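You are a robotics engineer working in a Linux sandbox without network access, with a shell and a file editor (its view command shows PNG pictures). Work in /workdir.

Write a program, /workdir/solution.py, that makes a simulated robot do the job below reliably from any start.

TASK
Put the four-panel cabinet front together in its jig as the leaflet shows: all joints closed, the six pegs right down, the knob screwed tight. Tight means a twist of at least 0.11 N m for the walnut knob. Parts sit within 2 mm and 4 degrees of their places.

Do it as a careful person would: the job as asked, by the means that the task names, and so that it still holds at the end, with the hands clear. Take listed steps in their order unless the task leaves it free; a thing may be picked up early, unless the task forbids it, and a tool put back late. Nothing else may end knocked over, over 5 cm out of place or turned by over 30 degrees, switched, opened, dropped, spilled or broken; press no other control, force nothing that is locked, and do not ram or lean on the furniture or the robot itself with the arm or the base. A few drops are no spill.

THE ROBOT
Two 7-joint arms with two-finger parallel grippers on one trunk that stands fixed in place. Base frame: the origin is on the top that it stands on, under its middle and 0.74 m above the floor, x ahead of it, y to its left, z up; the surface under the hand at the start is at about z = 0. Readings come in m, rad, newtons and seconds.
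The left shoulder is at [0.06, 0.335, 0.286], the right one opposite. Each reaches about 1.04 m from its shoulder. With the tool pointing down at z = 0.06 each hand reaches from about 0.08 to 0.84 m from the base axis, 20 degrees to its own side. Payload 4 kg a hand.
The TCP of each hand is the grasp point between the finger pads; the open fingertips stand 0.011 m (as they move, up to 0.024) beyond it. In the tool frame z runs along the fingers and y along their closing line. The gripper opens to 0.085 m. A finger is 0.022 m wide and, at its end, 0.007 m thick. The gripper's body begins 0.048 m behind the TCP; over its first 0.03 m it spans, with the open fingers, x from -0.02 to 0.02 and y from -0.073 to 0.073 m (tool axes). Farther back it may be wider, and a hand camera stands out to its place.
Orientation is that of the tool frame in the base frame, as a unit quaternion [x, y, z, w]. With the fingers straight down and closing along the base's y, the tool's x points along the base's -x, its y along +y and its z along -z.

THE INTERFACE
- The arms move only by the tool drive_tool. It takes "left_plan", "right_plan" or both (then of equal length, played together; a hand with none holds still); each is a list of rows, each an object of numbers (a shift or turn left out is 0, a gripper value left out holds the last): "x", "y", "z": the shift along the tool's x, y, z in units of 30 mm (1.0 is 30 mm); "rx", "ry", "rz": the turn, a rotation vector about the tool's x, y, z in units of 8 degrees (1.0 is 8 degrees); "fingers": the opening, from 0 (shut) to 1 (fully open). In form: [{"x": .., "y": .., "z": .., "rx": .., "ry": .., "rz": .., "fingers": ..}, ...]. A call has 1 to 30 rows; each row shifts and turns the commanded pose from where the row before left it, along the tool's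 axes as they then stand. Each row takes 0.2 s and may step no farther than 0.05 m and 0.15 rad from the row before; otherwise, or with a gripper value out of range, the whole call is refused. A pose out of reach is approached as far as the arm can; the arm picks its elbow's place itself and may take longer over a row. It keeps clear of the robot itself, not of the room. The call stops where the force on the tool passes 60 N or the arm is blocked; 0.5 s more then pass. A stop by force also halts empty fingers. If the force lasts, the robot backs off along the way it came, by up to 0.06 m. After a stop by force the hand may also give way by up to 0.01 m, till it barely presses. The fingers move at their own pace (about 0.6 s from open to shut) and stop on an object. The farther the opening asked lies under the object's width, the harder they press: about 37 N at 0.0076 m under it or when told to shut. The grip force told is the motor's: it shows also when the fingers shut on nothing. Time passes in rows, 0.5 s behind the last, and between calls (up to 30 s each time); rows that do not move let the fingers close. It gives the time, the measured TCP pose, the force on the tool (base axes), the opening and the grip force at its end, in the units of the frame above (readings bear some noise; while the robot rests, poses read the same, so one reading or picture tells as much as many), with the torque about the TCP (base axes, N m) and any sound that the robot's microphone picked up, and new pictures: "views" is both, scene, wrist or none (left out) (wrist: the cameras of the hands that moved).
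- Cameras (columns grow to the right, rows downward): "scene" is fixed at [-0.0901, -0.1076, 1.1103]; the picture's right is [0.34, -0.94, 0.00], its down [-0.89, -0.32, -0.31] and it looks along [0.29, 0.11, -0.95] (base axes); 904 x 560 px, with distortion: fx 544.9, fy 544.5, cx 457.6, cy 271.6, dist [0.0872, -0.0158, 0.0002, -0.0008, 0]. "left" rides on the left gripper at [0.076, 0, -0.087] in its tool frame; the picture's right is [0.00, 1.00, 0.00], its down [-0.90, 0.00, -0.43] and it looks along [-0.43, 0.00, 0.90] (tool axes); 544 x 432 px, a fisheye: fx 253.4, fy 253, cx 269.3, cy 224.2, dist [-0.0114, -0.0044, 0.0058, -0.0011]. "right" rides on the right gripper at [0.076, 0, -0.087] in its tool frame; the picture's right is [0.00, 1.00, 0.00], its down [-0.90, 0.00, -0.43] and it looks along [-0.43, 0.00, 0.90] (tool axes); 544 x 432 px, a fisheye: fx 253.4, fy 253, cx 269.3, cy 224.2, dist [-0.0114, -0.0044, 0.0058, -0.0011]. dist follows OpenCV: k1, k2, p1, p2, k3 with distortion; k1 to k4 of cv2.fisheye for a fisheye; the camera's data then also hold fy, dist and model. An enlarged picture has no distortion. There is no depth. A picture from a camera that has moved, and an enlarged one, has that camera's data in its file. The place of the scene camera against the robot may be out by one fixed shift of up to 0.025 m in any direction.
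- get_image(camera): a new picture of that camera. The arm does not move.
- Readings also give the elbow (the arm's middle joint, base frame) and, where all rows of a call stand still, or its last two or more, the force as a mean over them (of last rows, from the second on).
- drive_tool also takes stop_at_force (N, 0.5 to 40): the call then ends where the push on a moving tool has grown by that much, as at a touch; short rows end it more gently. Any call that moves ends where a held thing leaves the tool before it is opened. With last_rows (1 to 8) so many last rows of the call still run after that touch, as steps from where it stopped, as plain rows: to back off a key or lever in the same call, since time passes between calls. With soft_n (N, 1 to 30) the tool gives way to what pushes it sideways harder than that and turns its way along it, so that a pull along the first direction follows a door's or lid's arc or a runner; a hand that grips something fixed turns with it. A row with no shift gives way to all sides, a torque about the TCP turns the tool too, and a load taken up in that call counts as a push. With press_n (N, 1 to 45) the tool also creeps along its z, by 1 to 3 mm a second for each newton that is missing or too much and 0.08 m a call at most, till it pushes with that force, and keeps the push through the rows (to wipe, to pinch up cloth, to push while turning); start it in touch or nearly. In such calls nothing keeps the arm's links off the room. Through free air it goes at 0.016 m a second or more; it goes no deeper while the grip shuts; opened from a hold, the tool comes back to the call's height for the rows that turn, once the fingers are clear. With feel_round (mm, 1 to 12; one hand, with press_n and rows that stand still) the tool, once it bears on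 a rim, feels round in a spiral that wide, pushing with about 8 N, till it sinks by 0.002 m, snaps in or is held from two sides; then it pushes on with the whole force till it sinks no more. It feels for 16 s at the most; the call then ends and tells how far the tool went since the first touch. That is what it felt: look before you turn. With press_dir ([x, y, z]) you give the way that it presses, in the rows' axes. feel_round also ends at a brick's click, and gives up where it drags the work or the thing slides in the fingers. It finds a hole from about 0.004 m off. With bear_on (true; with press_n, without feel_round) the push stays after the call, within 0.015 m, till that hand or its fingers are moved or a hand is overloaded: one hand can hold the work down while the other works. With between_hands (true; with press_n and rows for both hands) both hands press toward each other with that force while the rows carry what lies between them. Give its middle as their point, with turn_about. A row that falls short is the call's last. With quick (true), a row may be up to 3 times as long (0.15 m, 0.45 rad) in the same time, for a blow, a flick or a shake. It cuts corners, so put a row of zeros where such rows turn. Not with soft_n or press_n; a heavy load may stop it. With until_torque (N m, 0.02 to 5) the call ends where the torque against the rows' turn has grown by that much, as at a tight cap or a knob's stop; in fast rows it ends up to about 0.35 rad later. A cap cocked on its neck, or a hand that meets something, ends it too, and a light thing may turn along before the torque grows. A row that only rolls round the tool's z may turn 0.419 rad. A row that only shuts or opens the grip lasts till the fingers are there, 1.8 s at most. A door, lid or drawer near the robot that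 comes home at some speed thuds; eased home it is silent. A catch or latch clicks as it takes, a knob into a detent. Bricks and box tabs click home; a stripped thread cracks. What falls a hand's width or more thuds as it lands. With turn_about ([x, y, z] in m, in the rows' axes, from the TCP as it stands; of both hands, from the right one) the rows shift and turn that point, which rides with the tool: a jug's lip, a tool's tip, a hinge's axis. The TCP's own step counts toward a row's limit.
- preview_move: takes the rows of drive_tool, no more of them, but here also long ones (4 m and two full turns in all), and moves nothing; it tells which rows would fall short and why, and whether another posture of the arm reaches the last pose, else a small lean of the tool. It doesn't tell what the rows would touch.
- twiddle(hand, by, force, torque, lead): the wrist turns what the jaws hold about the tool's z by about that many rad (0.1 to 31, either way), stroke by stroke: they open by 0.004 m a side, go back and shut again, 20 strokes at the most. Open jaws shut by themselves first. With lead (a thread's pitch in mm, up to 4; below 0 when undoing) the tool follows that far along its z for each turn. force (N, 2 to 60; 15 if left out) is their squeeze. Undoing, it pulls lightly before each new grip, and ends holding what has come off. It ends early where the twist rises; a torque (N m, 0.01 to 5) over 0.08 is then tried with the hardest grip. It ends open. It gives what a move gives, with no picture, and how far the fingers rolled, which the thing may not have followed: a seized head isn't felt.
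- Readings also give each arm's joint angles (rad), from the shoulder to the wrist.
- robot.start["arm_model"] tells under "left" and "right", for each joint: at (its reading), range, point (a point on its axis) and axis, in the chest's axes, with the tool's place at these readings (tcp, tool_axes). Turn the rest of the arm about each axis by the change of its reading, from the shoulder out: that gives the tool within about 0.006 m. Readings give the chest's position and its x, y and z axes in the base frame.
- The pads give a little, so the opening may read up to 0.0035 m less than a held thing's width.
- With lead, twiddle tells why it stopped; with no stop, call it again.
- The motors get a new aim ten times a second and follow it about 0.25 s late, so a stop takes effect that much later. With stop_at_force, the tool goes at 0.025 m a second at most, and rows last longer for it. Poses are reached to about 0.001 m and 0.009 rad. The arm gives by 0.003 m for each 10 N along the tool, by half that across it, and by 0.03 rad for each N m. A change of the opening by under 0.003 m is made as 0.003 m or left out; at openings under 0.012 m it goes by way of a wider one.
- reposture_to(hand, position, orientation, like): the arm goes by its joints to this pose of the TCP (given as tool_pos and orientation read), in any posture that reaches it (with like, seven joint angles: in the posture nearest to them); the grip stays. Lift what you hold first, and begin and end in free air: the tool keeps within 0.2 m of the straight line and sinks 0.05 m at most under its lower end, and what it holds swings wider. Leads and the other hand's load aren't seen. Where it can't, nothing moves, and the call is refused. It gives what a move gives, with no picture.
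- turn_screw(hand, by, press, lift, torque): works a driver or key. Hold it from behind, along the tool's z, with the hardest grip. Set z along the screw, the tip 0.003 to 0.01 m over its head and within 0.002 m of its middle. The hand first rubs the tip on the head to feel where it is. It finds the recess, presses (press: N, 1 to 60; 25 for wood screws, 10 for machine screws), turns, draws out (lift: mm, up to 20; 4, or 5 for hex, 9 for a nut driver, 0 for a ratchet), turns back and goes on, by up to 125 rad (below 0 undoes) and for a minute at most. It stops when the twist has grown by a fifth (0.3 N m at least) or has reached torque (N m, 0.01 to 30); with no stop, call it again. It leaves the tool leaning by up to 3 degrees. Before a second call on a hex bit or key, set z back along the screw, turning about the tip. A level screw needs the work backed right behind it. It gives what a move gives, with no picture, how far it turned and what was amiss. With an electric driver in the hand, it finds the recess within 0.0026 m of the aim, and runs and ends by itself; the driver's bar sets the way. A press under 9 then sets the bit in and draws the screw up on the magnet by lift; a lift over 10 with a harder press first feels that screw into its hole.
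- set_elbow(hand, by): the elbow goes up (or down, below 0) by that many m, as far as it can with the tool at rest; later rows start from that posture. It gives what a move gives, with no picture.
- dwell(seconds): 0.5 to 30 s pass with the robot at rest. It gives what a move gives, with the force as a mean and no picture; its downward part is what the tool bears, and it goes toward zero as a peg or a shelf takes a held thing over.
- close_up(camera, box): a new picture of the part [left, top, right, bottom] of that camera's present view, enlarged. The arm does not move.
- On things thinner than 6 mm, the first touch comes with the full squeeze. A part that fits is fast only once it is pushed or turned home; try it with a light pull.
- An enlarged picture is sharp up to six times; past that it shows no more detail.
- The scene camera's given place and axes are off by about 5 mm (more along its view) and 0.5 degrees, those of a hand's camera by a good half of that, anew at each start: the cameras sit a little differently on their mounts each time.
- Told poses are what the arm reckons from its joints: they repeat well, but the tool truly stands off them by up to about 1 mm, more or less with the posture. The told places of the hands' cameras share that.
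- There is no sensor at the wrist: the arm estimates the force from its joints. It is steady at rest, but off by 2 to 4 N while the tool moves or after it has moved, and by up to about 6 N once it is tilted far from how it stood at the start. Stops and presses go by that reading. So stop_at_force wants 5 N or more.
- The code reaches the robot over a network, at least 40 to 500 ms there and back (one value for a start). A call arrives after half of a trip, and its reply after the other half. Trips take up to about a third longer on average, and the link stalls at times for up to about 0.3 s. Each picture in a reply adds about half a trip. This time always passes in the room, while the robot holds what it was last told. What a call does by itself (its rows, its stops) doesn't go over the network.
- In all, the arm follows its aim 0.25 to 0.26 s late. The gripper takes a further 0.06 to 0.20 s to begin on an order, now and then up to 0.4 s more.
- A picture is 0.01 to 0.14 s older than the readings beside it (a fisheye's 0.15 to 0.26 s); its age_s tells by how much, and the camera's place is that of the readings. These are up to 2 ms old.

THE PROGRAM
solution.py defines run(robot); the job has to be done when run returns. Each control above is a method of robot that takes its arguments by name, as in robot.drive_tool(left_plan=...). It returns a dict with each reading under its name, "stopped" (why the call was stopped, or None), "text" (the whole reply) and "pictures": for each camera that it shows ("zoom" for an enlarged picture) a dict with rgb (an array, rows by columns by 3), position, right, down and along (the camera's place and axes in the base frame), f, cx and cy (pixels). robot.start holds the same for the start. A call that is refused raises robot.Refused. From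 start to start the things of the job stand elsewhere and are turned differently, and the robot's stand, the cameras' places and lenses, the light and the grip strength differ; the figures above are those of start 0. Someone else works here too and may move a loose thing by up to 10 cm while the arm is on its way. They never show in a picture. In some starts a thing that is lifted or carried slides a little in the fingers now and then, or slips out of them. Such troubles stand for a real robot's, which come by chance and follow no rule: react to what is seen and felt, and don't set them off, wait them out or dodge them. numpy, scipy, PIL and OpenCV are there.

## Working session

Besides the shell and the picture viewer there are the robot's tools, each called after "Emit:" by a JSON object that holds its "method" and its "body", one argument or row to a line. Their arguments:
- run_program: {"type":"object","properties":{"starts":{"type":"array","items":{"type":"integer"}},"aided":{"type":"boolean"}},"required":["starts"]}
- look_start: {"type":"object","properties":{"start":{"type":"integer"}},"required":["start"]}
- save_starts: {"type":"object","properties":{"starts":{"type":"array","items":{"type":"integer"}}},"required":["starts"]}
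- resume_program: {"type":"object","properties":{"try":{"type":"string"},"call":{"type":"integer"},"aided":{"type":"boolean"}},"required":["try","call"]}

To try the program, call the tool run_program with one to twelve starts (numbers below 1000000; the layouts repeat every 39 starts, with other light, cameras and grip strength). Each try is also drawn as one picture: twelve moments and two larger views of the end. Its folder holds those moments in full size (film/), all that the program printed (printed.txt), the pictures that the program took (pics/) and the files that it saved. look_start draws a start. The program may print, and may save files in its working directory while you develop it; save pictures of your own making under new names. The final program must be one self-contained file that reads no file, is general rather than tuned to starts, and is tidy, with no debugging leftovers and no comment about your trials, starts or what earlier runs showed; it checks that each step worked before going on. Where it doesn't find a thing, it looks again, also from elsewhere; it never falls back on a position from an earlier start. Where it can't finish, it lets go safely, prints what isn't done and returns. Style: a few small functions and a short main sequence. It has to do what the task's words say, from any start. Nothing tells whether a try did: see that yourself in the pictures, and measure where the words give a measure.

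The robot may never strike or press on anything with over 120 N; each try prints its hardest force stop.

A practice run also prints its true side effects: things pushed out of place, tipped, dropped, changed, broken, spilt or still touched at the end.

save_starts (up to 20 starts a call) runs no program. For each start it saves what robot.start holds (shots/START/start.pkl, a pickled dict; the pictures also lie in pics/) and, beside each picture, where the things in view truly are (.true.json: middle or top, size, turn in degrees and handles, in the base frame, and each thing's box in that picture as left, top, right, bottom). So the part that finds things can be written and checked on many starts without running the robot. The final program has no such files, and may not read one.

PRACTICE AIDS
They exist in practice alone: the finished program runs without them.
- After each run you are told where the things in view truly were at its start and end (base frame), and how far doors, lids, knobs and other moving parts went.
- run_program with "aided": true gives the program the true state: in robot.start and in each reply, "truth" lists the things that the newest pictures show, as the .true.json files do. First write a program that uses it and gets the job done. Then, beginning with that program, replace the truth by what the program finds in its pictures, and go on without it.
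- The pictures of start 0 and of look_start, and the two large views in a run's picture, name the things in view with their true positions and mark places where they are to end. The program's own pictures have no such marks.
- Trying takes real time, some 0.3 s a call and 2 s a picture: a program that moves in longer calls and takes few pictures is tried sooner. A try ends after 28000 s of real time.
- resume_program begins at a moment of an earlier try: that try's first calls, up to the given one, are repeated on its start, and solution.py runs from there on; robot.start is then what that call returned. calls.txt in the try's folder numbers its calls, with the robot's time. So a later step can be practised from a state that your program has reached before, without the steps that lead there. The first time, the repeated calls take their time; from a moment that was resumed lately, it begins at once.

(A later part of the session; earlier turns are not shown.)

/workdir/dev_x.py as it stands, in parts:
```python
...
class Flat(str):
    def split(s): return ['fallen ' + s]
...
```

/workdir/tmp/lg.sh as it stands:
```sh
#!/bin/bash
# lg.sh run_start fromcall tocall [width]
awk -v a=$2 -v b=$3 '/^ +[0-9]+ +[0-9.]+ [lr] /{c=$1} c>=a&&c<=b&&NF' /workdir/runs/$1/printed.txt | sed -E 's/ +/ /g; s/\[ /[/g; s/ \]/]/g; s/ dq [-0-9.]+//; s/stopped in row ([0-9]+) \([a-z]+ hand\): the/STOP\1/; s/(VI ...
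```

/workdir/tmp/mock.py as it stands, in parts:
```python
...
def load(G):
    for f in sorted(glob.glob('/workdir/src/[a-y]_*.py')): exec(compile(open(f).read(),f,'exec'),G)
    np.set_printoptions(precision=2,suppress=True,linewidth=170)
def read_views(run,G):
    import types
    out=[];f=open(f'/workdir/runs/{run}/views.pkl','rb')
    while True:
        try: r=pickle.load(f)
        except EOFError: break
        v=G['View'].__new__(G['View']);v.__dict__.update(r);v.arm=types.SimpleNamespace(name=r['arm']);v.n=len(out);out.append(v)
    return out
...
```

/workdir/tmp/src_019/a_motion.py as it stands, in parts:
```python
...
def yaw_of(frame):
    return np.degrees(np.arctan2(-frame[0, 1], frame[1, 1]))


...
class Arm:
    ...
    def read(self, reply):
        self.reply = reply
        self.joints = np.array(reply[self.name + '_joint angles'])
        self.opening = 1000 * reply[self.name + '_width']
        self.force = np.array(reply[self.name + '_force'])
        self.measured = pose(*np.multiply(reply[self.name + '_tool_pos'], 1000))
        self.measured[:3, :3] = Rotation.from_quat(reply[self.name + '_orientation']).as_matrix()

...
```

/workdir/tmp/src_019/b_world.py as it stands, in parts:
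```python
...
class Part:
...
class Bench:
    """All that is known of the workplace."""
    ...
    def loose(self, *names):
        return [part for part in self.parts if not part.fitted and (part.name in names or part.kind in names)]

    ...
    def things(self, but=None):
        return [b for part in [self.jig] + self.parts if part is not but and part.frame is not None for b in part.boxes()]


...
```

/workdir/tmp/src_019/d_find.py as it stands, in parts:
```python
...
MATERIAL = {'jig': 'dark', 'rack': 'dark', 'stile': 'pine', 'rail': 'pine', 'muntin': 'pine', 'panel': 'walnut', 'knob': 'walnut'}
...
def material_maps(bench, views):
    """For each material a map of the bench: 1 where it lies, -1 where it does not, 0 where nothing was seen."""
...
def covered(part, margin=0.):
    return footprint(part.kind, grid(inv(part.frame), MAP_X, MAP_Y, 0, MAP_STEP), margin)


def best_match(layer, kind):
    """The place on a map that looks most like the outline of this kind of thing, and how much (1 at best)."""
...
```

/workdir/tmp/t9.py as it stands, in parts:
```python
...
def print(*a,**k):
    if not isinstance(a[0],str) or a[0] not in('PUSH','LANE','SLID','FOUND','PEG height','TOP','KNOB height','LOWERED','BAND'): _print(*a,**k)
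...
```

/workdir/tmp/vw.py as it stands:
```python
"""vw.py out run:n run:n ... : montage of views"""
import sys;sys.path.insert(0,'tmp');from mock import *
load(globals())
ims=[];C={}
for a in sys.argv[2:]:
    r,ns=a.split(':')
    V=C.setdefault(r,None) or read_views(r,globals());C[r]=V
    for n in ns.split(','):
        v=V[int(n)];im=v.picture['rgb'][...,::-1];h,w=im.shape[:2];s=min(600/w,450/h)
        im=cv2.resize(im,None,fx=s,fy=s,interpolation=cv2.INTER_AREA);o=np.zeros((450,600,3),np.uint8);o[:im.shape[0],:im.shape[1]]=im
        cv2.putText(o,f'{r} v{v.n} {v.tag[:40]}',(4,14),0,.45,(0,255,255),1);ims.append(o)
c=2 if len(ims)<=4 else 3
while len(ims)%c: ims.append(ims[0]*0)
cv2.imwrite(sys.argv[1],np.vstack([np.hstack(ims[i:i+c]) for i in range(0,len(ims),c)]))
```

View /workdir/tmp/a.jpg

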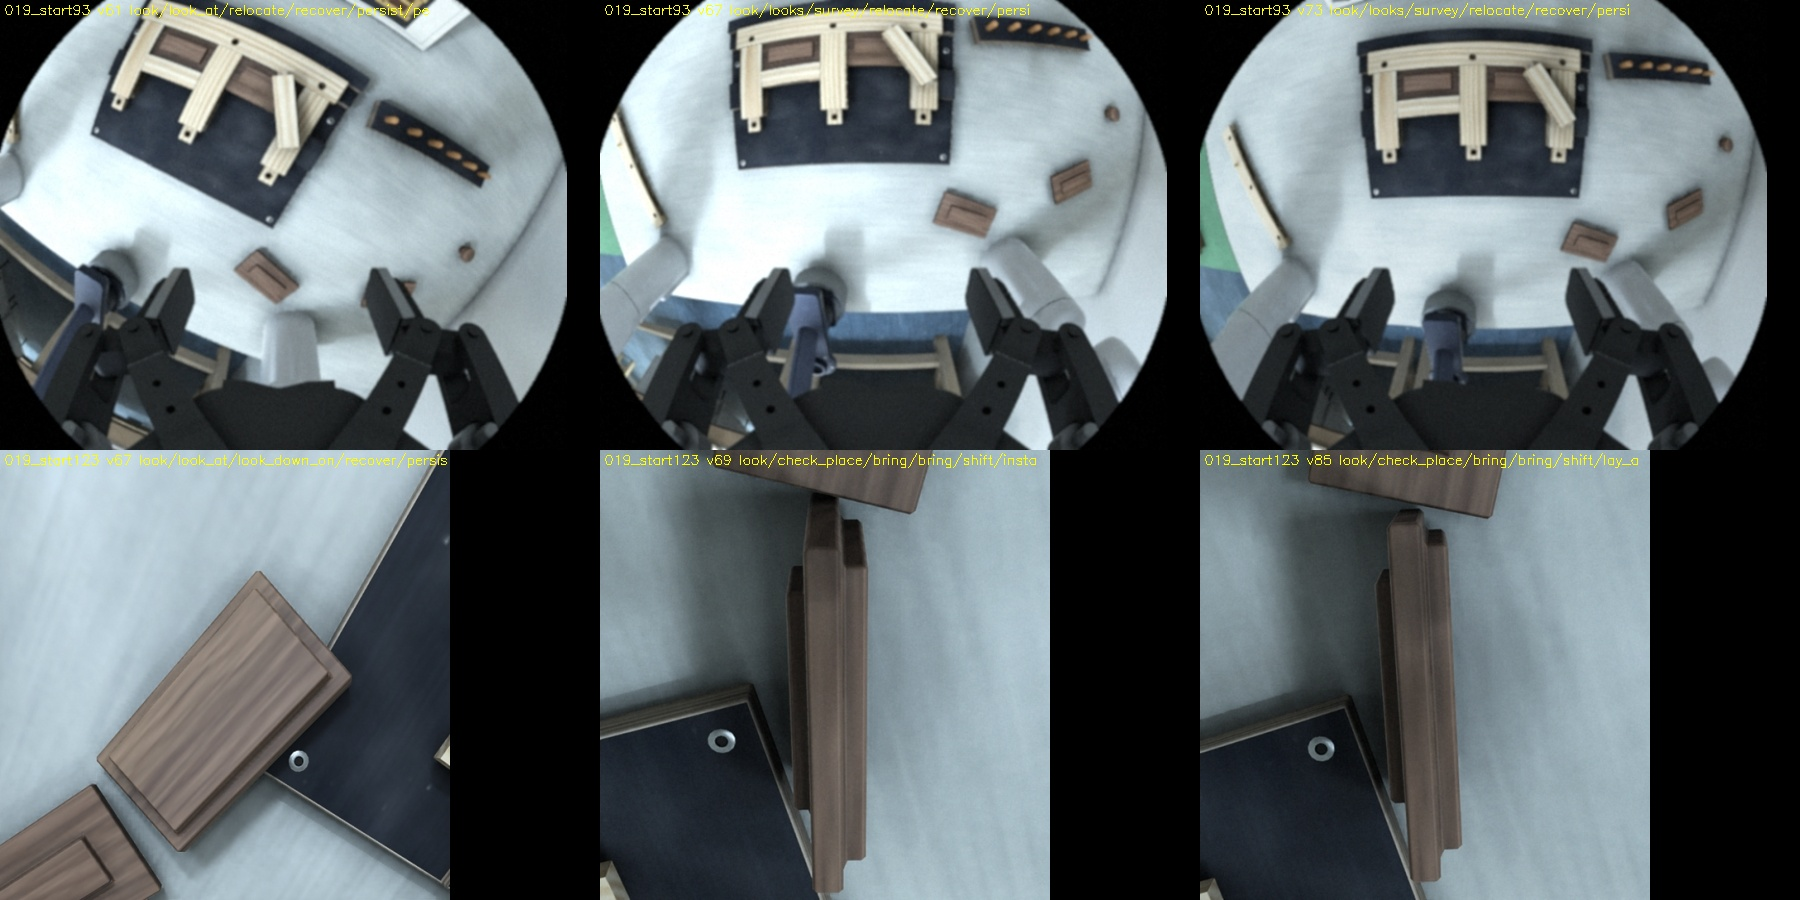

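```bash
cd /workdir; cat > tmp/drops.py <<'E'
import glob,re,sys
for d in sorted(glob.glob('runs/0[12]*_start*')):
    if int(d[5:8])<int(sys.argv[1]): continue
    L=open(d+'/printed.txt').read().split('\n')
    n=sum('bring' in l and ' go ' in l for l in L)
    out=[]
    for i,l in enumerate(L):
        if 'slipped out' in l and 'PURPOSE' not in L[i-1] and 'Not done' not in l:
            prev=[p for p in L[max(0,i-4):i] if re.match(r' +\d+ +[\d.]+ [lr] ',p)][-1]
            m=next((p for p in L[i:i+80] if 'MEASURE' in p),'')
            who=prev.split()[3:5]; row=re.search(r'n *(\d+) to',prev); st=re.search(r'row (\d+)',prev)
            mm=re.search(r'MEASURE v\d+ (.*?) (True|False) .*jig (\[.*?\]).*z (\[.*\]) tilt (\d+)',m)
            out.append(f"   {l.split(' slipped')[0][4:]:14s} {who[0]:9s} row {st and st[1]}/{row and row[1]} "+(f'{mm[2]} jig {mm[3]} z {mm[4]} tilt {mm[5]}' if mm else ''))
    if out: print(d[5:],'carries',n);print('\n'.join(out))
E
python3 tmp/drops.py 13
```

```text
013_start13 carries 15
   middle rail    let_go    row None/4 True jig [140.84 437.44] z [0.0, 0.02] tilt 0
   panel          let_go    row None/4 True jig [  12.53 -371.42] z [0.0, 0.019] tilt 0
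   panel          let_go    row None/4 True jig [-119.13 -228.3 ] z [0.0, 0.019] tilt 180
013_start16 carries 21
   fallen peg     let_go    row None/4 True jig [207.63  32.67] z [0.0, 0.008] tilt 90
013_start30 carries 9
   panel          let_go    row None/4 True jig [   8.24 -380.8 ] z [0.0, 0.019] tilt 0
014_start2 carries 16
   panel          let_go    row None/4 True jig [  26.46 -303.67] z [-0.002, 0.035] tilt 10
   panel          let_go    row None/4 True jig [ -78.55 -372.12] z [0.0, 0.019] tilt 0
   panel          let_go    row None/4 True jig [ -35.93 -346.39] z [0.0, 0.019] tilt 0
   panel          let_go    row None/4 True jig [ -86.75 -285.63] z [0.0, 0.019] tilt 0
014_start23 carries 22
   middle rail    let_go    row None/4 True jig [339.83 352.33] z [0.0, 0.02] tilt 0
   end rail       let_go    row None/4 True jig [ 74.91 493.66] z [0.0, 0.02] tilt 0
   end rail       let_go    row None/4 True jig [10.68 93.57] z [0.012, 0.032] tilt 0
   panel          let_go    row None/4 True jig [  47.22 -290.12] z [0.0, 0.019] tilt 0
014_start49 carries 11
   panel          let_go    row None/4 True jig [  91.69 -229.32] z [0.0, 0.019] tilt 0
   panel          let_go    row None/4 True jig [ -31.45 -241.43] z [0.0, 0.019] tilt 0
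014_start69 carries 16
   muntin         let_go    row None/4 True jig [-60.01 -64.37] z [0.012, 0.032] tilt 0
014_start71 carries 9
   muntin         let_go    row None/4 True jig [  14.62 -224.23] z [0.0, 0.022] tilt 90
014_start75 carries 19
   end rail       let_go    row None/4 True jig [-34.66 424.27] z [0.0, 0.02] tilt 0
015_start59 carries 5
   FAIL the muntin move      row 5/20 True jig [ 104.45 -263.8 ] z [0.008, 0.05] tilt 0
015_start65 carries 6
   FAIL the panel go        row 5/5 True jig [  7.73 285.05] z [0.0, 0.028] tilt 0
016_start112 carries 16
   plain stile    let_go    row None/4 True jig [-82.63 254.72] z [0.0, 0.02] tilt 0
   panel          let_go    row None/4 True jig [  47.68 -377.33] z [0.0, 0.019] tilt 0
   panel          let_go    row None/4 True jig [  50.14 -382.69] z [0.0, 0.019] tilt 0
016_start2 carries 10
   plain stile    let_go    row None/4 False jig [-137.54  265.74] z [0.0, 0.032] tilt 90
   panel          let_go    row None/4 True jig [  21.02 -357.19] z [0.0, 0.019] tilt 0
   panel          let_go    row None/4 True jig [ 35.42 -55.99] z [0.012, 0.031] tilt 0
016_start49 carries 16
   plain stile    let_go    row None/4 True jig [83.28 15.67] z [0.012, 0.032] tilt 0
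   knob stile     let_go    row None/4 True jig [ 63.51 271.23] z [0.0, 0.028] tilt 0
016_start69 carries 17
   end rail       let_go    row None/4 True jig [-38.77 499.27] z [0.0, 0.02] tilt 0
016_start71 carries 17
   knob stile     let_go    row None/4 
016_start85 carries 28
   panel          let_go    row None/4 True jig [-143.53 -246.28] z [0.0, 0.019] tilt 0
   knob stile     let_go    row None/4 True jig [ 93.41 270.23] z [0.0, 0.028] tilt 0
016_start93 carries 11
   end rail       let_go    row None/4 True jig [ 66.5  250.67] z [0.0, 0.02] tilt 0
   muntin         let_go    row None/4 True jig [ 156.65 -442.96] z [0.0, 0.02] tilt 0
016_start97 carries 4
   plain stile    let_go    row None/4 False jig [ 11.85 264.24] z [0.0, 0.032] tilt 90
017_start112 carries 12
   plain stile    let_go    row None/4 False jig [ 65.01 172.35] z [0.0, 0.041] tilt 176
017_start123 carries 2
   plain stile    let_go    row None/4 True jig [ 49.48 234.11] z [0.0, 0.02] tilt 0
017_start49 carries 2
   plain stile    let_go    row None/4 True jig [ 60.68 203.05] z [0.0, 0.02] tilt 0
017_start71 carries 2
   plain stile    let_go    row None/4 True jig [ 61.87 208.95] z [0.0, 0.02] tilt 0
018_start112 carries 29
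   stile          let_go    row None/4 True jig [ -49.58 -428.04] z [0.0, 0.028] tilt 0
018_start2 carries 27
   stile          let_go    row None/4 False jig [ 75.98 442.8 ] z [0.0, 0.032] tilt 90
019_start104 carries 21
   fallen muntin  let_go    row None/4 False jig [-140.54  -40.76] z [0.0, 0.022] tilt 90
   plain stile    let_go    row None/4 True jig [-186.49  155.81] z [0.0, 0.02] tilt 0
019_start123 carries 12
   panel          let_go    row None/4 True jig [  32.26 -180.92] z [-0.003, 0.046] tilt 17
   panel          let_go    row None/4 True jig [-45.63 -94.45] z [0.009, 0.047] tilt 23
   panel          let_go    row None/4 True jig [-110.52 -151.48] z [-0.005, 0.03] tilt 162
019_start134 carries 21
   fallen muntin  let_go    row None/4 True jig [-148.24    6.67] z [0.0, 0.02] tilt 180
019_start146 carries 31
   plain stile    let_go    row None/4 False jig [-14.44 203.83] z [0.0, 0.02] tilt 0
   panel          let_go    row None/4 False jig [ 12.76 -18.14] z [0.026, 0.057] tilt 7
   knob stile     let_go    row None/4 True jig [ -0.46 273.93] z [0.0, 0.028] tilt 0
019_start155 carries 6
   muntin         let_go    row None/4 False jig [-197.68  -64.78] z [0.0, 0.022] tilt 90
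   rail           let_go    row None/4 
   stile          let_go    row None/4 
019_start49 carries 26
   panel          let_go    row None/4 True jig [ -62.61 -352.01] z [0.0, 0.019] tilt 0
   middle rail    let_go    row None/4 True jig [-78.33 518.75] z [0.0, 0.02] tilt 0
   end rail       let_go    row None/4 False jig [306.27 432.55] z [0.0, 0.032] tilt 90
   rail           let_go    row None/4 True jig [-188.25   -7.65] z [0.0, 0.02] tilt 0
019_start69 carries 24
   stile          let_go    row None/4 False jig [-157.88   67.49] z [0.0, 0.032] tilt 90
   stile          let_go    row None/4 False jig [-104.01   31.29] z [0.0, 0.053] tilt 86
```

```bash
cd /workdir; tmp/lg.sh 019_start155 146 230 190 | grep -vE 'looks$| park ' | cut -c1-165 | head -50
```

```text
 147 343.6 l move travel n 7 to [336.9 342. 173.] err [-0.1 0.01 0.5] [-0. -0. -2.] w 85.3 F [1.7 -0.4 -1.6] 
 VIEW 39 look_at
 MEASURE v39 stile True moved [-2.06 1.23] -1.9 jig [61.06 275.6] 0.2 
 149 345.9 l move travel n 7 to [285. 286.2 173.] err [0.7 0.4 0.1] [1. -1. 1.] w 85.3 F [0.7 0.4 1.2] 
 VIEW 40 look_at
 MEASURE v40 stile True moved [-0.84 -1.94] -0.6 jig [-27.67 206.38] 175.4 
 151 348.8 l move travel n 6 to [228.3 78.9 115.] err [0. 0.31 0.51] [-1. 1. -3.] w 85.3 F [2.5 0.4 -0.9] 
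 VIEW 41 look_at
 MEASURE v41 rail True moved [0.46 0.25] -0.2 jig [86.31 17.] 95.2 
BAND 0.68784475
 154 357.1 r move travel n12 to [516.6 -173.6 115.] err [-1.08 0.58 -0.79] [-3. 3. 3.] w 84.9 F [-0.2 0.2 0.3] 
 VIEW 42 look_at
 MEASURE v42 rail True moved [-1.02 -0.9] 0.0 jig [85.28 16.11] 95.2 
BAND 0.17594838
 157 362.9 l move travel n 9 to [358.8 527. 103.] err [0.3 -0.6 -0.6] [2. 2. -2.] w 85.3 F [2.1 1.3 -0.8] 
 VIEW 43 look_at
 MEASURE v43 rail True moved [-2.38 0.7] -0.2 jig [120.7 356.11] -0.2 
BAND 0.84882355
 159 366.2 l move travel n 8 to [355.7 187.7 103.] err [0.78 -0.21 0.2] [-4. -2. 6.] w 85.3 F [-0.2 1. 0.3] 
 VIEW 44 look_at
 MEASURE v44 rail True moved [1.12 1.1] 0.2 jig [121.82 357.21] -0.0 
BAND 1.1707253
 161 374.1 l REPOSTURE [0.68 0.39 0.31 2.19 -0.22 0.59 -0.22] -> [-1.02 0.31 0. 2.31 -0. 0.52 -2.64] got [-0.96 0.31 0.08 2.31 -0.05 0.52 -2.59] 
 162 374.9 l move travel n 1 to [209.1 572.2 103.] err [0.42 0.17 -0.] [-1. 2. -4.] w 85.3 F [2.6 0.3 -1.8] 
 VIEW 45 look_at
 MEASURE v45 rail True moved [-3.57 3.2] 0.7 jig [-48.51 388.51] 68.7 
BAND -0.018464088
 164 381.8 l move travel n29 to [353.9 202.4 126.7] err [0.86 -0.32 0.5] [-0. -0. 1.] w 85.3 F [0.2 0.5 -0.2] 
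 VIEW 46 check_place
 MEASURE v46 stile plain stile True moved [-1.14 -0.41] 0.0 jig [-28.81 205.97] 175.4 
 166 383.6 l come_down take n 2 to [352.8 202. 52.7] err [0.9 0.09 0.2] [-0. -0. 3.] w 41.5 F [2.8 0.3 -0.3] 
 167 385.4 l feel come_down n 6 to [352.8 202. 26.7] err [0.5 0.49 0.5] [0. 2. 3.] w 41.5 F [0.6 -1.4 0.9] 
 168 387.1 l fingers 0.0 err [0.7 0.59 0.7] w 31.9 F [1. -0.7 -0.1] 
 169 389.5 l go bring n 5 to [352.8 202. 126.7] err [-0.4 -0.41 -0.4] [2. -6. 3.] w 31.9 F [1.1 -1. -1.5] 
 170 395.1 l REPOSTURE [-0.32 0.51 -0.99 2.16 0.62 0.78 -0.99] -> [0.89 0.64 0. 1.52 -0. 0.98 0.68] got [0.86 0.64 -0.04 1.52 0.02 0.97 0.67] 
 171 395.9 l move travel n 1 to [381.7 -68.4 138.7] err [-0.57 0.47 0.1] [1. -4. -2.] w 31.9 F [1.9 0.2 -2.6] 
 172 398.0 l go set_down n 4 to [381.7 -68.4 60.7] err [-0.27 -0.03 1.4] [1. -4. -2.] w 31.9 F [1.2 -0.8 -1.] 
 173 399.5 l feel set_down n 5 to [381.7 -68.4 38.7] err [-0.47 -1.13 19.9] [7. -1. -2.] w 31.6 F [0.7 -0.7 0.4] STOP4 force on the tool changed 
 174 402.0 l let_go set_down n 4 to [381.1 -70. 158.6] err [0.21 2.12 0.] [-6. 6. 6.] w 84.9 F [0.8 0.2 -0.8] 
 175 402.9 l move travel n 1 to [381.7 -68.4 138.7] err [0.13 -0.43 -0.8] [4. -7. 3.] w 84.9 F [0.9 0.5 0.1] 
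 VIEW 47 check_place
 MEASURE v47 stile plain stile False moved [0. 0.] 0.0 jig [70. 0.] 90.0 
the plain stile is not where it was thought to be; trying again
 177 404.9 l move travel n 6 to [343.6 67.6 265.] err [0.19 -0.02 0.21] [-4. -2. -2.] w 84.9 F [3.1 -1.3 -1.2] 
 VIEW 48 look_at
 179 407.7 l move travel n 4 to [306. 53.1 185.] err [-0.21 0. -0.69] [-1. -2. -0.] w 84.9 F [1.4 1.3 0.] 
 VIEW 49 look_at
 MEASURE v49 stile False moved [0. 0.] 0.0 jig [60.28 13.37] 92.0 
 MEASURE v49 fallen stile False moved [0. 0.] 0.0 jig [60.28 13.37] 92.0 
 VIEW 50 set_right
```

```bash
cd /workdir; tmp/lg.sh 019_start71 617 700 190 | grep -vE 'looks$| park | travel ' | cut -c1-165 | head -60
```

```text
 617 1257.7 r let_go press_dow n 4 to [288.7 -162.7 179.9] err [-0.35 0.52 0.2] [-1. 4. 2.] w 85.2 F [1. -2.2 1.1] 
STEP screw_knob call 617 clock 1257.7
 VIEW 109 check_place
 MEASURE v109 knob True moved [-0.2 0.2] 0.0 jig [133.13 -467.92] 0.1 
 620 1262.3 r come_down take n 2 to [443.8 -515.8 60.5] err [0.1 -0.4 0.5] [1. 4. -2.] w 38.1 F [-1. -1.6 1.9] 
 621 1264.0 r feel come_down n 6 to [443.8 -515.8 34.5] err [0.7 -0.2 -0.2] [1. 4. -2.] w 38.1 F [-0.8 -1.1 0.2] 
 622 1265.2 r fingers 0.0 err [-0. 0.3 0.5] w 27.9 F [-0.2 -0.1 4.1] 
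 623 1266.8 r go bring n 5 to [443.8 -515.8 134.5] err [-0.2 -0.1 0.8] [-3. 3. -2.] w 27.9 F [-1.3 -2. 0.5] 
 625 1270.2 r fingers 85.0 err [-0.31 -0.04 -0.42] w 85.2 F [-0.5 -1.3 0.8] 
DROPPED ON PURPOSE knob [462.2 -226.4 149.3]
the knob slipped out of the fingers; trying again
 VIEW 110 look_at
 VIEW 111 check_place
 MEASURE v111 knob True moved [-2.5 -1.7] 0.0 jig [187.58 -187.77] 0.1 
 630 1279.0 r come_down take n 2 to [498.5 -235.7 60.5] err [-0.7 -0. -0.5] [4. -0. -0.] w 37.5 F [-0.4 -1.9 1.6] 
 631 1280.8 r feel come_down n 6 to [498.5 -235.7 34.5] err [-0.8 -0. -0.5] [4. -2. -0.] w 37.5 F [0.4 -0.3 1.9] 
 632 1281.8 r fingers 0.0 err [-0.9 -0. -0.4] w 27.9 F [-0.2 -0.1 2.3] 
 633 1283.5 r go bring n 5 to [498.5 -235.7 134.5] err [-0.2 0.2 0.4] [-2. 4. -2.] w 27.9 F [-0.6 -1.7 -0.6] 
 VIEW 112 bring_over
FOUND [-0.84 -1.18 0.]
 636 1289.1 r go lower_ont n 3 to [280.8 8.1 92.5] err [0.4 0.01 -1.22] [2. -1. -6.] w 27.9 F [-1.1 -0.8 1.4] 
 637 1292.5 r feel lower_ont n18 to [280.8 8.1 65.5] err [0.1 -0.39 8.98] [2. 1. 5.] w 27.9 F [-0.6 -2.1 1.6] STOP14 force on the tool change
LOWERED 7.984837371011793
 TEXT 1314.7 fingers rolled: 3.316 | strokes: 2 | stopped: the grip shut on nothing
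KNOB height 4.484837371011793 the grip shut on nothing
 VIEW 113 screw_knob
 640 1317.1 r let_go screw_kno n 4 to [281.6 7.6 171.] err [-0.23 -0.22 0.8] [2. -2. -2.] w 85.2 F [-0.6 -1.4 0.7] 
 VIEW 114 press_down
 643 1320.1 r come_down press_dow n 2 to [280.8 8.1 129.1] err [-0.2 -0.59 0.16] [-2. -1. -4.] w 0.0 F [-0.6 -1.5 2.7] 
 644 1321.8 r feel come_down n 6 to [280.8 8.1 103.1] err [0. -0.59 0.16] [-2. -1. -2.] w 0.0 F [0.1 -1.4 1.] 
 645 1325.8 r feel press_dow n17 to [280.8 8.1 71.1] err [-0.5 -0.19 -0.24] [-2. -1. -2.] w 0.0 F [0.3 -0.4 0.4] 
TOP knob -14.238911223748076
 646 1327.7 r let_go press_dow n 4 to [280.8 8.1 171.1] err [-0.4 -0.49 0.36] [4. 0. -3.] w 85.2 F [-0.9 -1.9 1.6] 
the knob does not stand in its place; trying again
 VIEW 115 look_at
a knob is not to be found; trying again
 678 1385.5 r come_down take n 2 to [281.6 9.3 92.5] err [1.36 1.23 0.18] [5. -3. 2.] w 37.5 F [-1.5 -0.7 1.7] 
 679 1387.3 r feel come_down n 6 to [281.6 9.3 66.5] err [-0.14 -0.77 -0.92] [3. 5. 2.] w 37.5 F [0. 0.2 1.5] 
 680 1388.5 r fingers 0.0 err [-0.14 -0.87 -1.02] w 0.0 F [0.1 0.2 1.6] 
 681 1390.6 r let_go clear_han n 4 to [281.6 9.3 166.5] err [0.26 -1.17 -0.22] [0. 6. 0.] w 84.9 F [-1.6 -1.5 -0.4] 
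the knob was not between the fingers; trying again
 VIEW 128 look_at
```

```bash
cd /workdir; tmp/lg.sh 019_start155 180 215 190 | grep -vE 'looks$| park | travel ' | cut -c1-165 | head -24; python3 tmp/vw.py tmp/a.jpg 019_start155:49,53 019_start71:110,111,113,115
```

```text
 VIEW 51 check_place
 MEASURE v51 stile True moved [0.03 14.] -0.5 jig [60.31 -2.63] 91.6 
 184 416.5 l come_down take n 2 to [373.9 -71. 64.7] err [0.2 0.28 0.2] [0. -3. -1.] w 53.9 F [2.3 0.6 0.3] 
 185 418.3 l feel come_down n 6 to [373.9 -71. 38.7] err [0.3 0.08 -0.2] [1. -1. -1.] w 53.9 F [0.5 -1.3 0.1] 
 186 420.0 l fingers 0.0 err [0.3 -0.02 -0.2] w 34.1 F [0.5 -1.4 0.2] 
 187 420.9 l go bring n 5 to [373.9 -71. 138.7] err [-0.2 0.68 -74.4] [3. 3. -1.] w 20.1 F [1.6 -0.3 -1.8] STOP3 held thing left the tool; 
 188 422.2 l feel clear_han n 7 to [373.7 -70.3 30.] err [0. -0.2 30.7] [3. 0. -0.] w 20.1 F [0.6 0.3 1.5] STOP3 force on the tool changed 
 189 424.5 l let_go clear_han n 4 to [373.9 -70.9 160.7] err [0.19 0.32 0.1] [-3. 6. 0.] w 84.9 F [1.4 -1. -0.2] 
the stile slipped out of the fingers; trying again
 VIEW 52 look_at
```

View /workdir/tmp/a.jpg

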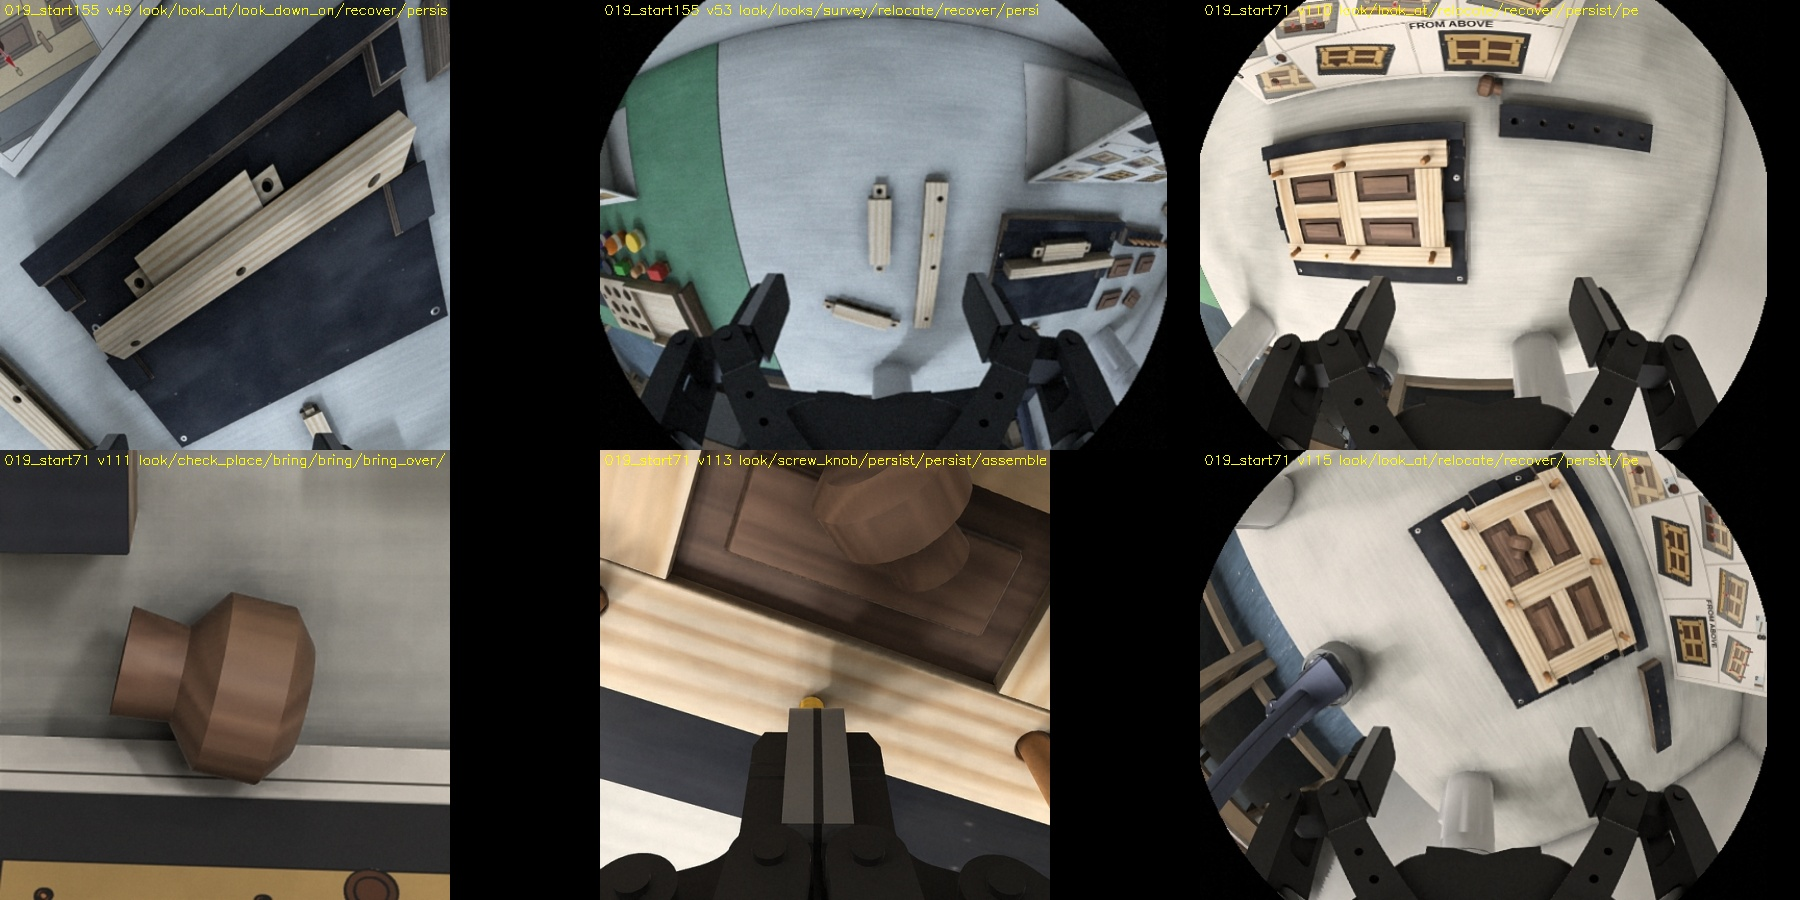

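```bash
cd /workdir; cat tmp/mock.py; cat tmp/t36.py; cat tmp/sub.py
```

```text
"""kinematic mock robot"""
import pickle,sys,glob,time
import numpy as np
class Mock:
    class Refused(Exception): pass
    def __init__(s,start,G):
        s.G=G;s.start=pickle.load(open(f'/workdir/shots/{start}/start.pkl','rb'));s.clock=0;s.rep=0;s.reptime=0;s.calls=0;s.pics=0
        s.arms={n:G['Arm'](s,n) for n in('left','right')}
        for a in s.arms.values(): a.limits=a.limits+a.MARGINS[:,None]*[-1,1]
    def reply(s):
        r=dict(stopped=None,text='',clock=s.clock,pictures={});s.calls+=1
        for n,a in s.arms.items():
            r[n+'_joint angles']=list(a.joints);r[n+'_width']=a.opening/1000;r[n+'_force']=[0,0,0];r[n+'_tool_pos']=a.aim[:3,3]/1000
            r[n+'_orientation']=s.G['Rotation'].from_matrix(a.aim[:3,:3]).as_quat()
        return r
    def drive_tool(s,**k):
        for n,a in s.arms.items():
            rows=k.get(n+'_plan',[]);assert len(rows)<=30
            for r in rows:
                sh=np.array([r.get(c,0) for c in'xyz'])*30;tu=np.radians([r.get('r'+c,0)*8 for c in'xyz'])
                assert np.linalg.norm(sh)<=50 and np.linalg.norm(tu)<=.15,(sh,tu)
                a.aim=a.aim@s.G['rigid'](sh,tu);q=a.solve(a.joints,a.aim);assert q is not None,(n,a.joints);a.joints=q
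                s.clock+=max(.2,np.linalg.norm(sh)/25*('stop_at_force' in k))
                if 'fingers' in r: a.opening=85*r['fingers']
        s.clock+=.8
        return s.reply()
    def reposture_to(s,hand,position,orientation,like):
        a=s.arms[hand];dt=np.abs(a.joints-like).max()/.25+1;s.clock+=dt;s.rep+=1;s.reptime+=dt
        if s.G.get('VERB'): print('   reposture',hand,a.joints.round(2),np.round(like,2))
        a.joints=np.array(like);a.aim=s.G['pose'](*np.multiply(position,1000));a.aim[:3,:3]=s.G['Rotation'].from_quat(orientation).as_matrix()
        return s.reply()
    def get_image(s,camera): s.pics+=1;s.clock+=.4;return dict(pictures={camera:s.start['pictures'][camera]})
    def close_up(s,camera,box): s.pics+=1;s.clock+=.4;return dict(pictures={'zoom':s.start['pictures'][camera]})
def load(G):
    for f in sorted(glob.glob('/workdir/src/[a-y]_*.py')): exec(compile(open(f).read(),f,'exec'),G)
    np.set_printoptions(precision=2,suppress=True,linewidth=170)
def read_views(run,G):
    import types
    out=[];f=open(f'/workdir/runs/{run}/views.pkl','rb')
    while True:
        try: r=pickle.load(f)
        except EOFError: break
        v=G['View'].__new__(G['View']);v.__dict__.update(r);v.arm=types.SimpleNamespace(name=r['arm']);v.n=len(out);out.append(v)
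    return out
def rgb_at(v,P):
    import cv2
    return cv2.remap(v.picture['rgb'],v.pixels(P).astype(np.float32),None,cv2.INTER_LINEAR)[...,::-1].copy()
def true_parts(s,G):
    from truth import truth
    pose=G['pose'];out=[]
    for t in truth(s%39):
        n=t['name'];k=[k for k in('stile','rail','muntin','panel','peg') if k in n][0]
        out.append(G['Part'](k,pose(t['centre'][0]*1000,t['centre'][1]*1000,8*(k=='peg'),t['yaw']+90*(k=='rail')),n))
    return out
def bench_of(v,G):
    b=G['Bench'](None,[],G['Part']('jig',v.jig),v.leaflet,[G['Part'](k,f,n,fit) for k,n,f,fit in v.parts]);v.arm.tint=v.tint;v.arm.jig=v.armjig
    return b
def things(v): return v.truth['things'] if isinstance(v.truth,dict) else v.truth or []
def centred(v,b,kind,G):
    """the part of this kind nearest to the picture's middle"""
    c=[p for p in b.parts if p.kind==kind];h,w=v.picture['rgb'].shape[:2]
    return min(c,key=lambda p:np.linalg.norm(v.pixels(p.frame[:3,3])-[w/2,h/2]))
import sys;A=sys.argv[1:];sys.argv=sys.argv[:1];__name__='x'
exec(open('tmp/t9.py').read())
import types
look=lambda b,a,*x:types.SimpleNamespace(arm=a)
LOG=[]
def wrap(n):
    f=globals()[n]
    def g(*a,**k):
        LOG.append(n);return f(*a,**k)
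    globals()[n]=g
for n in('shift','drag'): wrap(n)
_to=take_over;_sf=Arm.set_fingers
def take_over(b,p,a):
    Arm.set_fingers=lambda s,o:_sf(s,o or width_of(p))
    try: h=_to(b,p,a)
    finally: Arm.set_fingers=_sf
    o=b.other(a);LOG.append(f'{a.name[0]} tilt {a.aim[0,2]:.1f}/{o.aim[0,2]:.1f} gap {ball_gap(a.balls(a.joints,h.opening),o.balls(o.joints,o.opening)):.0f}');return h
rng=np.random.default_rng(int(A[0]))
for s in map(int,A):
  for kind in('stile','fallen stile','fallen rail','fallen muntin','panel'):
    robot,bench=setup(s);park(bench,bench.arms[0]);park(bench,bench.arms[1])
    p=bench.named(kind.split()[-1]);p.kind=kind
    for i in range(999):
        f=pose(*(p.frame[:2,3]+rng.normal(size=2)*60),0,rng.uniform(0,360))
        if gaps_round(bench,p,f).min()>3 and bench.jig.frame[1,3]+590>f[1,3]: break
    p.frame=f;t=time.time();LOG.clear();c=robot.clock
    for i in range(4):
        try: hand_over(bench,p,90 if 'fallen' in kind else 180)
        except Trouble as e: LOG.append(str(e));p.kind=kind
        if 'tilt' in LOG[-1]: break
    print(s,kind,f[:2,3].round(),LOG,p.frame[:2,3].round(),round(robot.clock-c),robot.rep,round(time.time()-t,1),flush=True)
def sub(p,*pairs):
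    s=open(p).read()
    for a,b in pairs:
        assert a in s,(p,a)
        s=s.replace(a,b)
    open(p,'w').write(s)
def cut(p,a,b,new):
    s=open(p).read();i=s.index(a);j=s.index(b,i) if b else len(s)
    open(p,'w').write(s[:i]+new+s[j:])
```

```bash
cd /workdir; cat tmp/t9.py; cat > tmp/t40.py <<'E'
import sys;sys.path.insert(0,'tmp');from mock import *
load(globals())
def B(v):
    b=Bench(None,[],Part('jig',v.jig),v.leaflet,[Part(k,f,n,fitted=fit) for k,n,f,fit in v.parts]);v.arm.tint=v.tint;v.arm.jig=v.armjig;return b
V=read_views('019_start93',globals())
b=B(V[61])
print([t for t in things(V[61]) if 'muntin' in t['name']])
ims=[]
for vs in ([61],[67],[73],list(range(61,74))):
    maps=material_maps(b,[V[i] for i in vs]);L=maps['pine'];p=b.loose('muntin')[0]
    for o in b.parts:
        if o is not p and MATERIAL.get(o.kind)=='pine': L[covered(o,5)]=-.5 if o.fitted else -1
    s,f=best_match(L,'muntin');print(vs,s,f[:2,3],yaw_of(f))
    ims.append(cv2.resize(L[70:180,190:330][::-1,::-1]*127+128,None,fx=3,fy=3,interpolation=0))
cv2.imwrite('tmp/a.jpg',np.hstack(ims))
E
python3 tmp/t40.py
```

```text
import sys;sys.path.insert(0,'tmp');from mock import *
load(globals());exec(open('src/z_main.py').read())
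import os,traceback
VERB=0
J=pickle.load(open('tmp/jigs.pkl','rb'))
measure=lambda *a,**k:True
look=lambda *a,**k:1
find_hole=lambda v,p,*a:p
find_stud=lambda v,p:(p,1)
short_of_home=lambda b,a,p,s:setattr(p,'frame',s.frame(b.jig.frame,s.home)) or 0
def progress(b,p,f=progress): return f(b,p) if f(b,p)>-999 else (p.seat.home if p.seat and p.kind=='rail' and abs((inv(b.jig.frame)@p.frame)[:2,3]-(51,p.seat.y)).max()<2 else -np.inf)
def take(part,hold):
    come_down(part,hold);hold.arm.set_fingers(width_of(part))
_print=print
def print(*a,**k):
    if not isinstance(a[0],str) or a[0] not in('PUSH','LANE','SLID','FOUND','PEG height','TOP','KNOB height','LOWERED','BAND'): _print(*a,**k)
_pd=plan_detour;ND=[]
def plan_detour(b,p,*a):
    ND.append(p.kind);return _pd(b,p,*a)
_press=press_down
def press_down(b,p,f):
    try: _press(b,p,f)
    except Lost: pass
    return 0
def tw(s,**k): s.clock+=190;return dict(s.reply(),stopped='rose to the torque')
Mock.twiddle=tw
def persist(b,step,*a):
    try: return step(b,*a)
    except Lost as e:
        if 'drawn' not in str(e): raise
        print('  nudged to',e.part.frame[:2,3]);return step(b,*a)
def setup(s):
    robot=Mock(s,globals());bench=Bench(robot,[Arm(robot,n) for n in('left','right')])
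    bench.jig=Part('jig',J[s]);bench.leaflet=J[s,'L']
    for a in bench.arms:a.jig=J[s]
    if os.path.exists(f'tmp/lay/{s}.pkl'):
        st=pickle.load(open(f'tmp/lay/{s}.pkl','rb'));bench.parts=[Part(**p) for p in st['parts']];bench.leaflet=st['leaflet'];return robot,bench
    T=true_parts(s,globals())
    for p in T: p.name={'double-grooved rail':'middle rail'}.get(p.name,p.name) if p.kind in('stile','rail') else ''
    for p in T:
        if p.kind=='stile': p.frame=p.frame@pose(yaw=180)
    P=np.array([p.frame[:3,3] for p in T if p.kind=='peg']);u=np.linalg.svd(P-P.mean(0))[2][0];u*=np.sign(u[1]);t=P@u;a=P[np.argmax(t)]
    rack=Part('rack',pose(*(a-87.5*u)[:2],0,np.degrees(np.arctan2(u[1],u[0]))))
    bench.parts=[p for p in T if p.kind!='peg']+[rack]+[Part('peg',rack.frame@pose(x,0,8)) for x in np.arange(-87.5,88,35)]
    k=Part('knob',pose());bench.parts.append(k);k.frame=next(f for f in free_spots(bench,k) if f[1,3]<J[s][1,3]-350 and f[0,3]>330)
    return robot,bench
if __name__=='__main__':
  for s in map(int,sys.argv[1:]) if sys.argv[1:] else range(39):
    t=time.time();robot,bench=setup(s);ND.clear()
    try:
        park(bench,bench.arms[0]);park(bench,bench.arms[1])
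        for p in bench.parts:
            if p.kind=='stile': f=p.frame;look=lambda *a,**k:View.__new__(View);View.colours=lambda s,p:np.zeros((3,1));stile_marks(bench,p);p.frame=f
        assemble(bench)
    except Trouble as e: print('   FAIL',e,[f.name for f in traceback.extract_tb(e.__traceback__)],sum(p.fitted for p in bench.parts))
    print(s,J[s][:2,3].round(),'clock',round(robot.clock),'calls',robot.calls,'rep',robot.rep,round(robot.reptime),'detours',ND,'cpu',round(time.time()-t,1),flush=True)
[]
[61] 0.3938613831996918 [ 399. -120.] 28.0
[67] 0.32874011993408203 [ 369. -147.] 44.0
[73] 0.3216908574104309 [264. 351.] 20.0
[61, 62, 63, 64, 65, 66, 67, 68, 69, 70, 71, 72, 73] 0.3179422616958618 [ 402. -126.] 20.0[ WARN:0@6.179] global loadsave.cpp:1063 imwrite_ Unsupported depth image for selected encoder is fallbacked to CV_8U.
```

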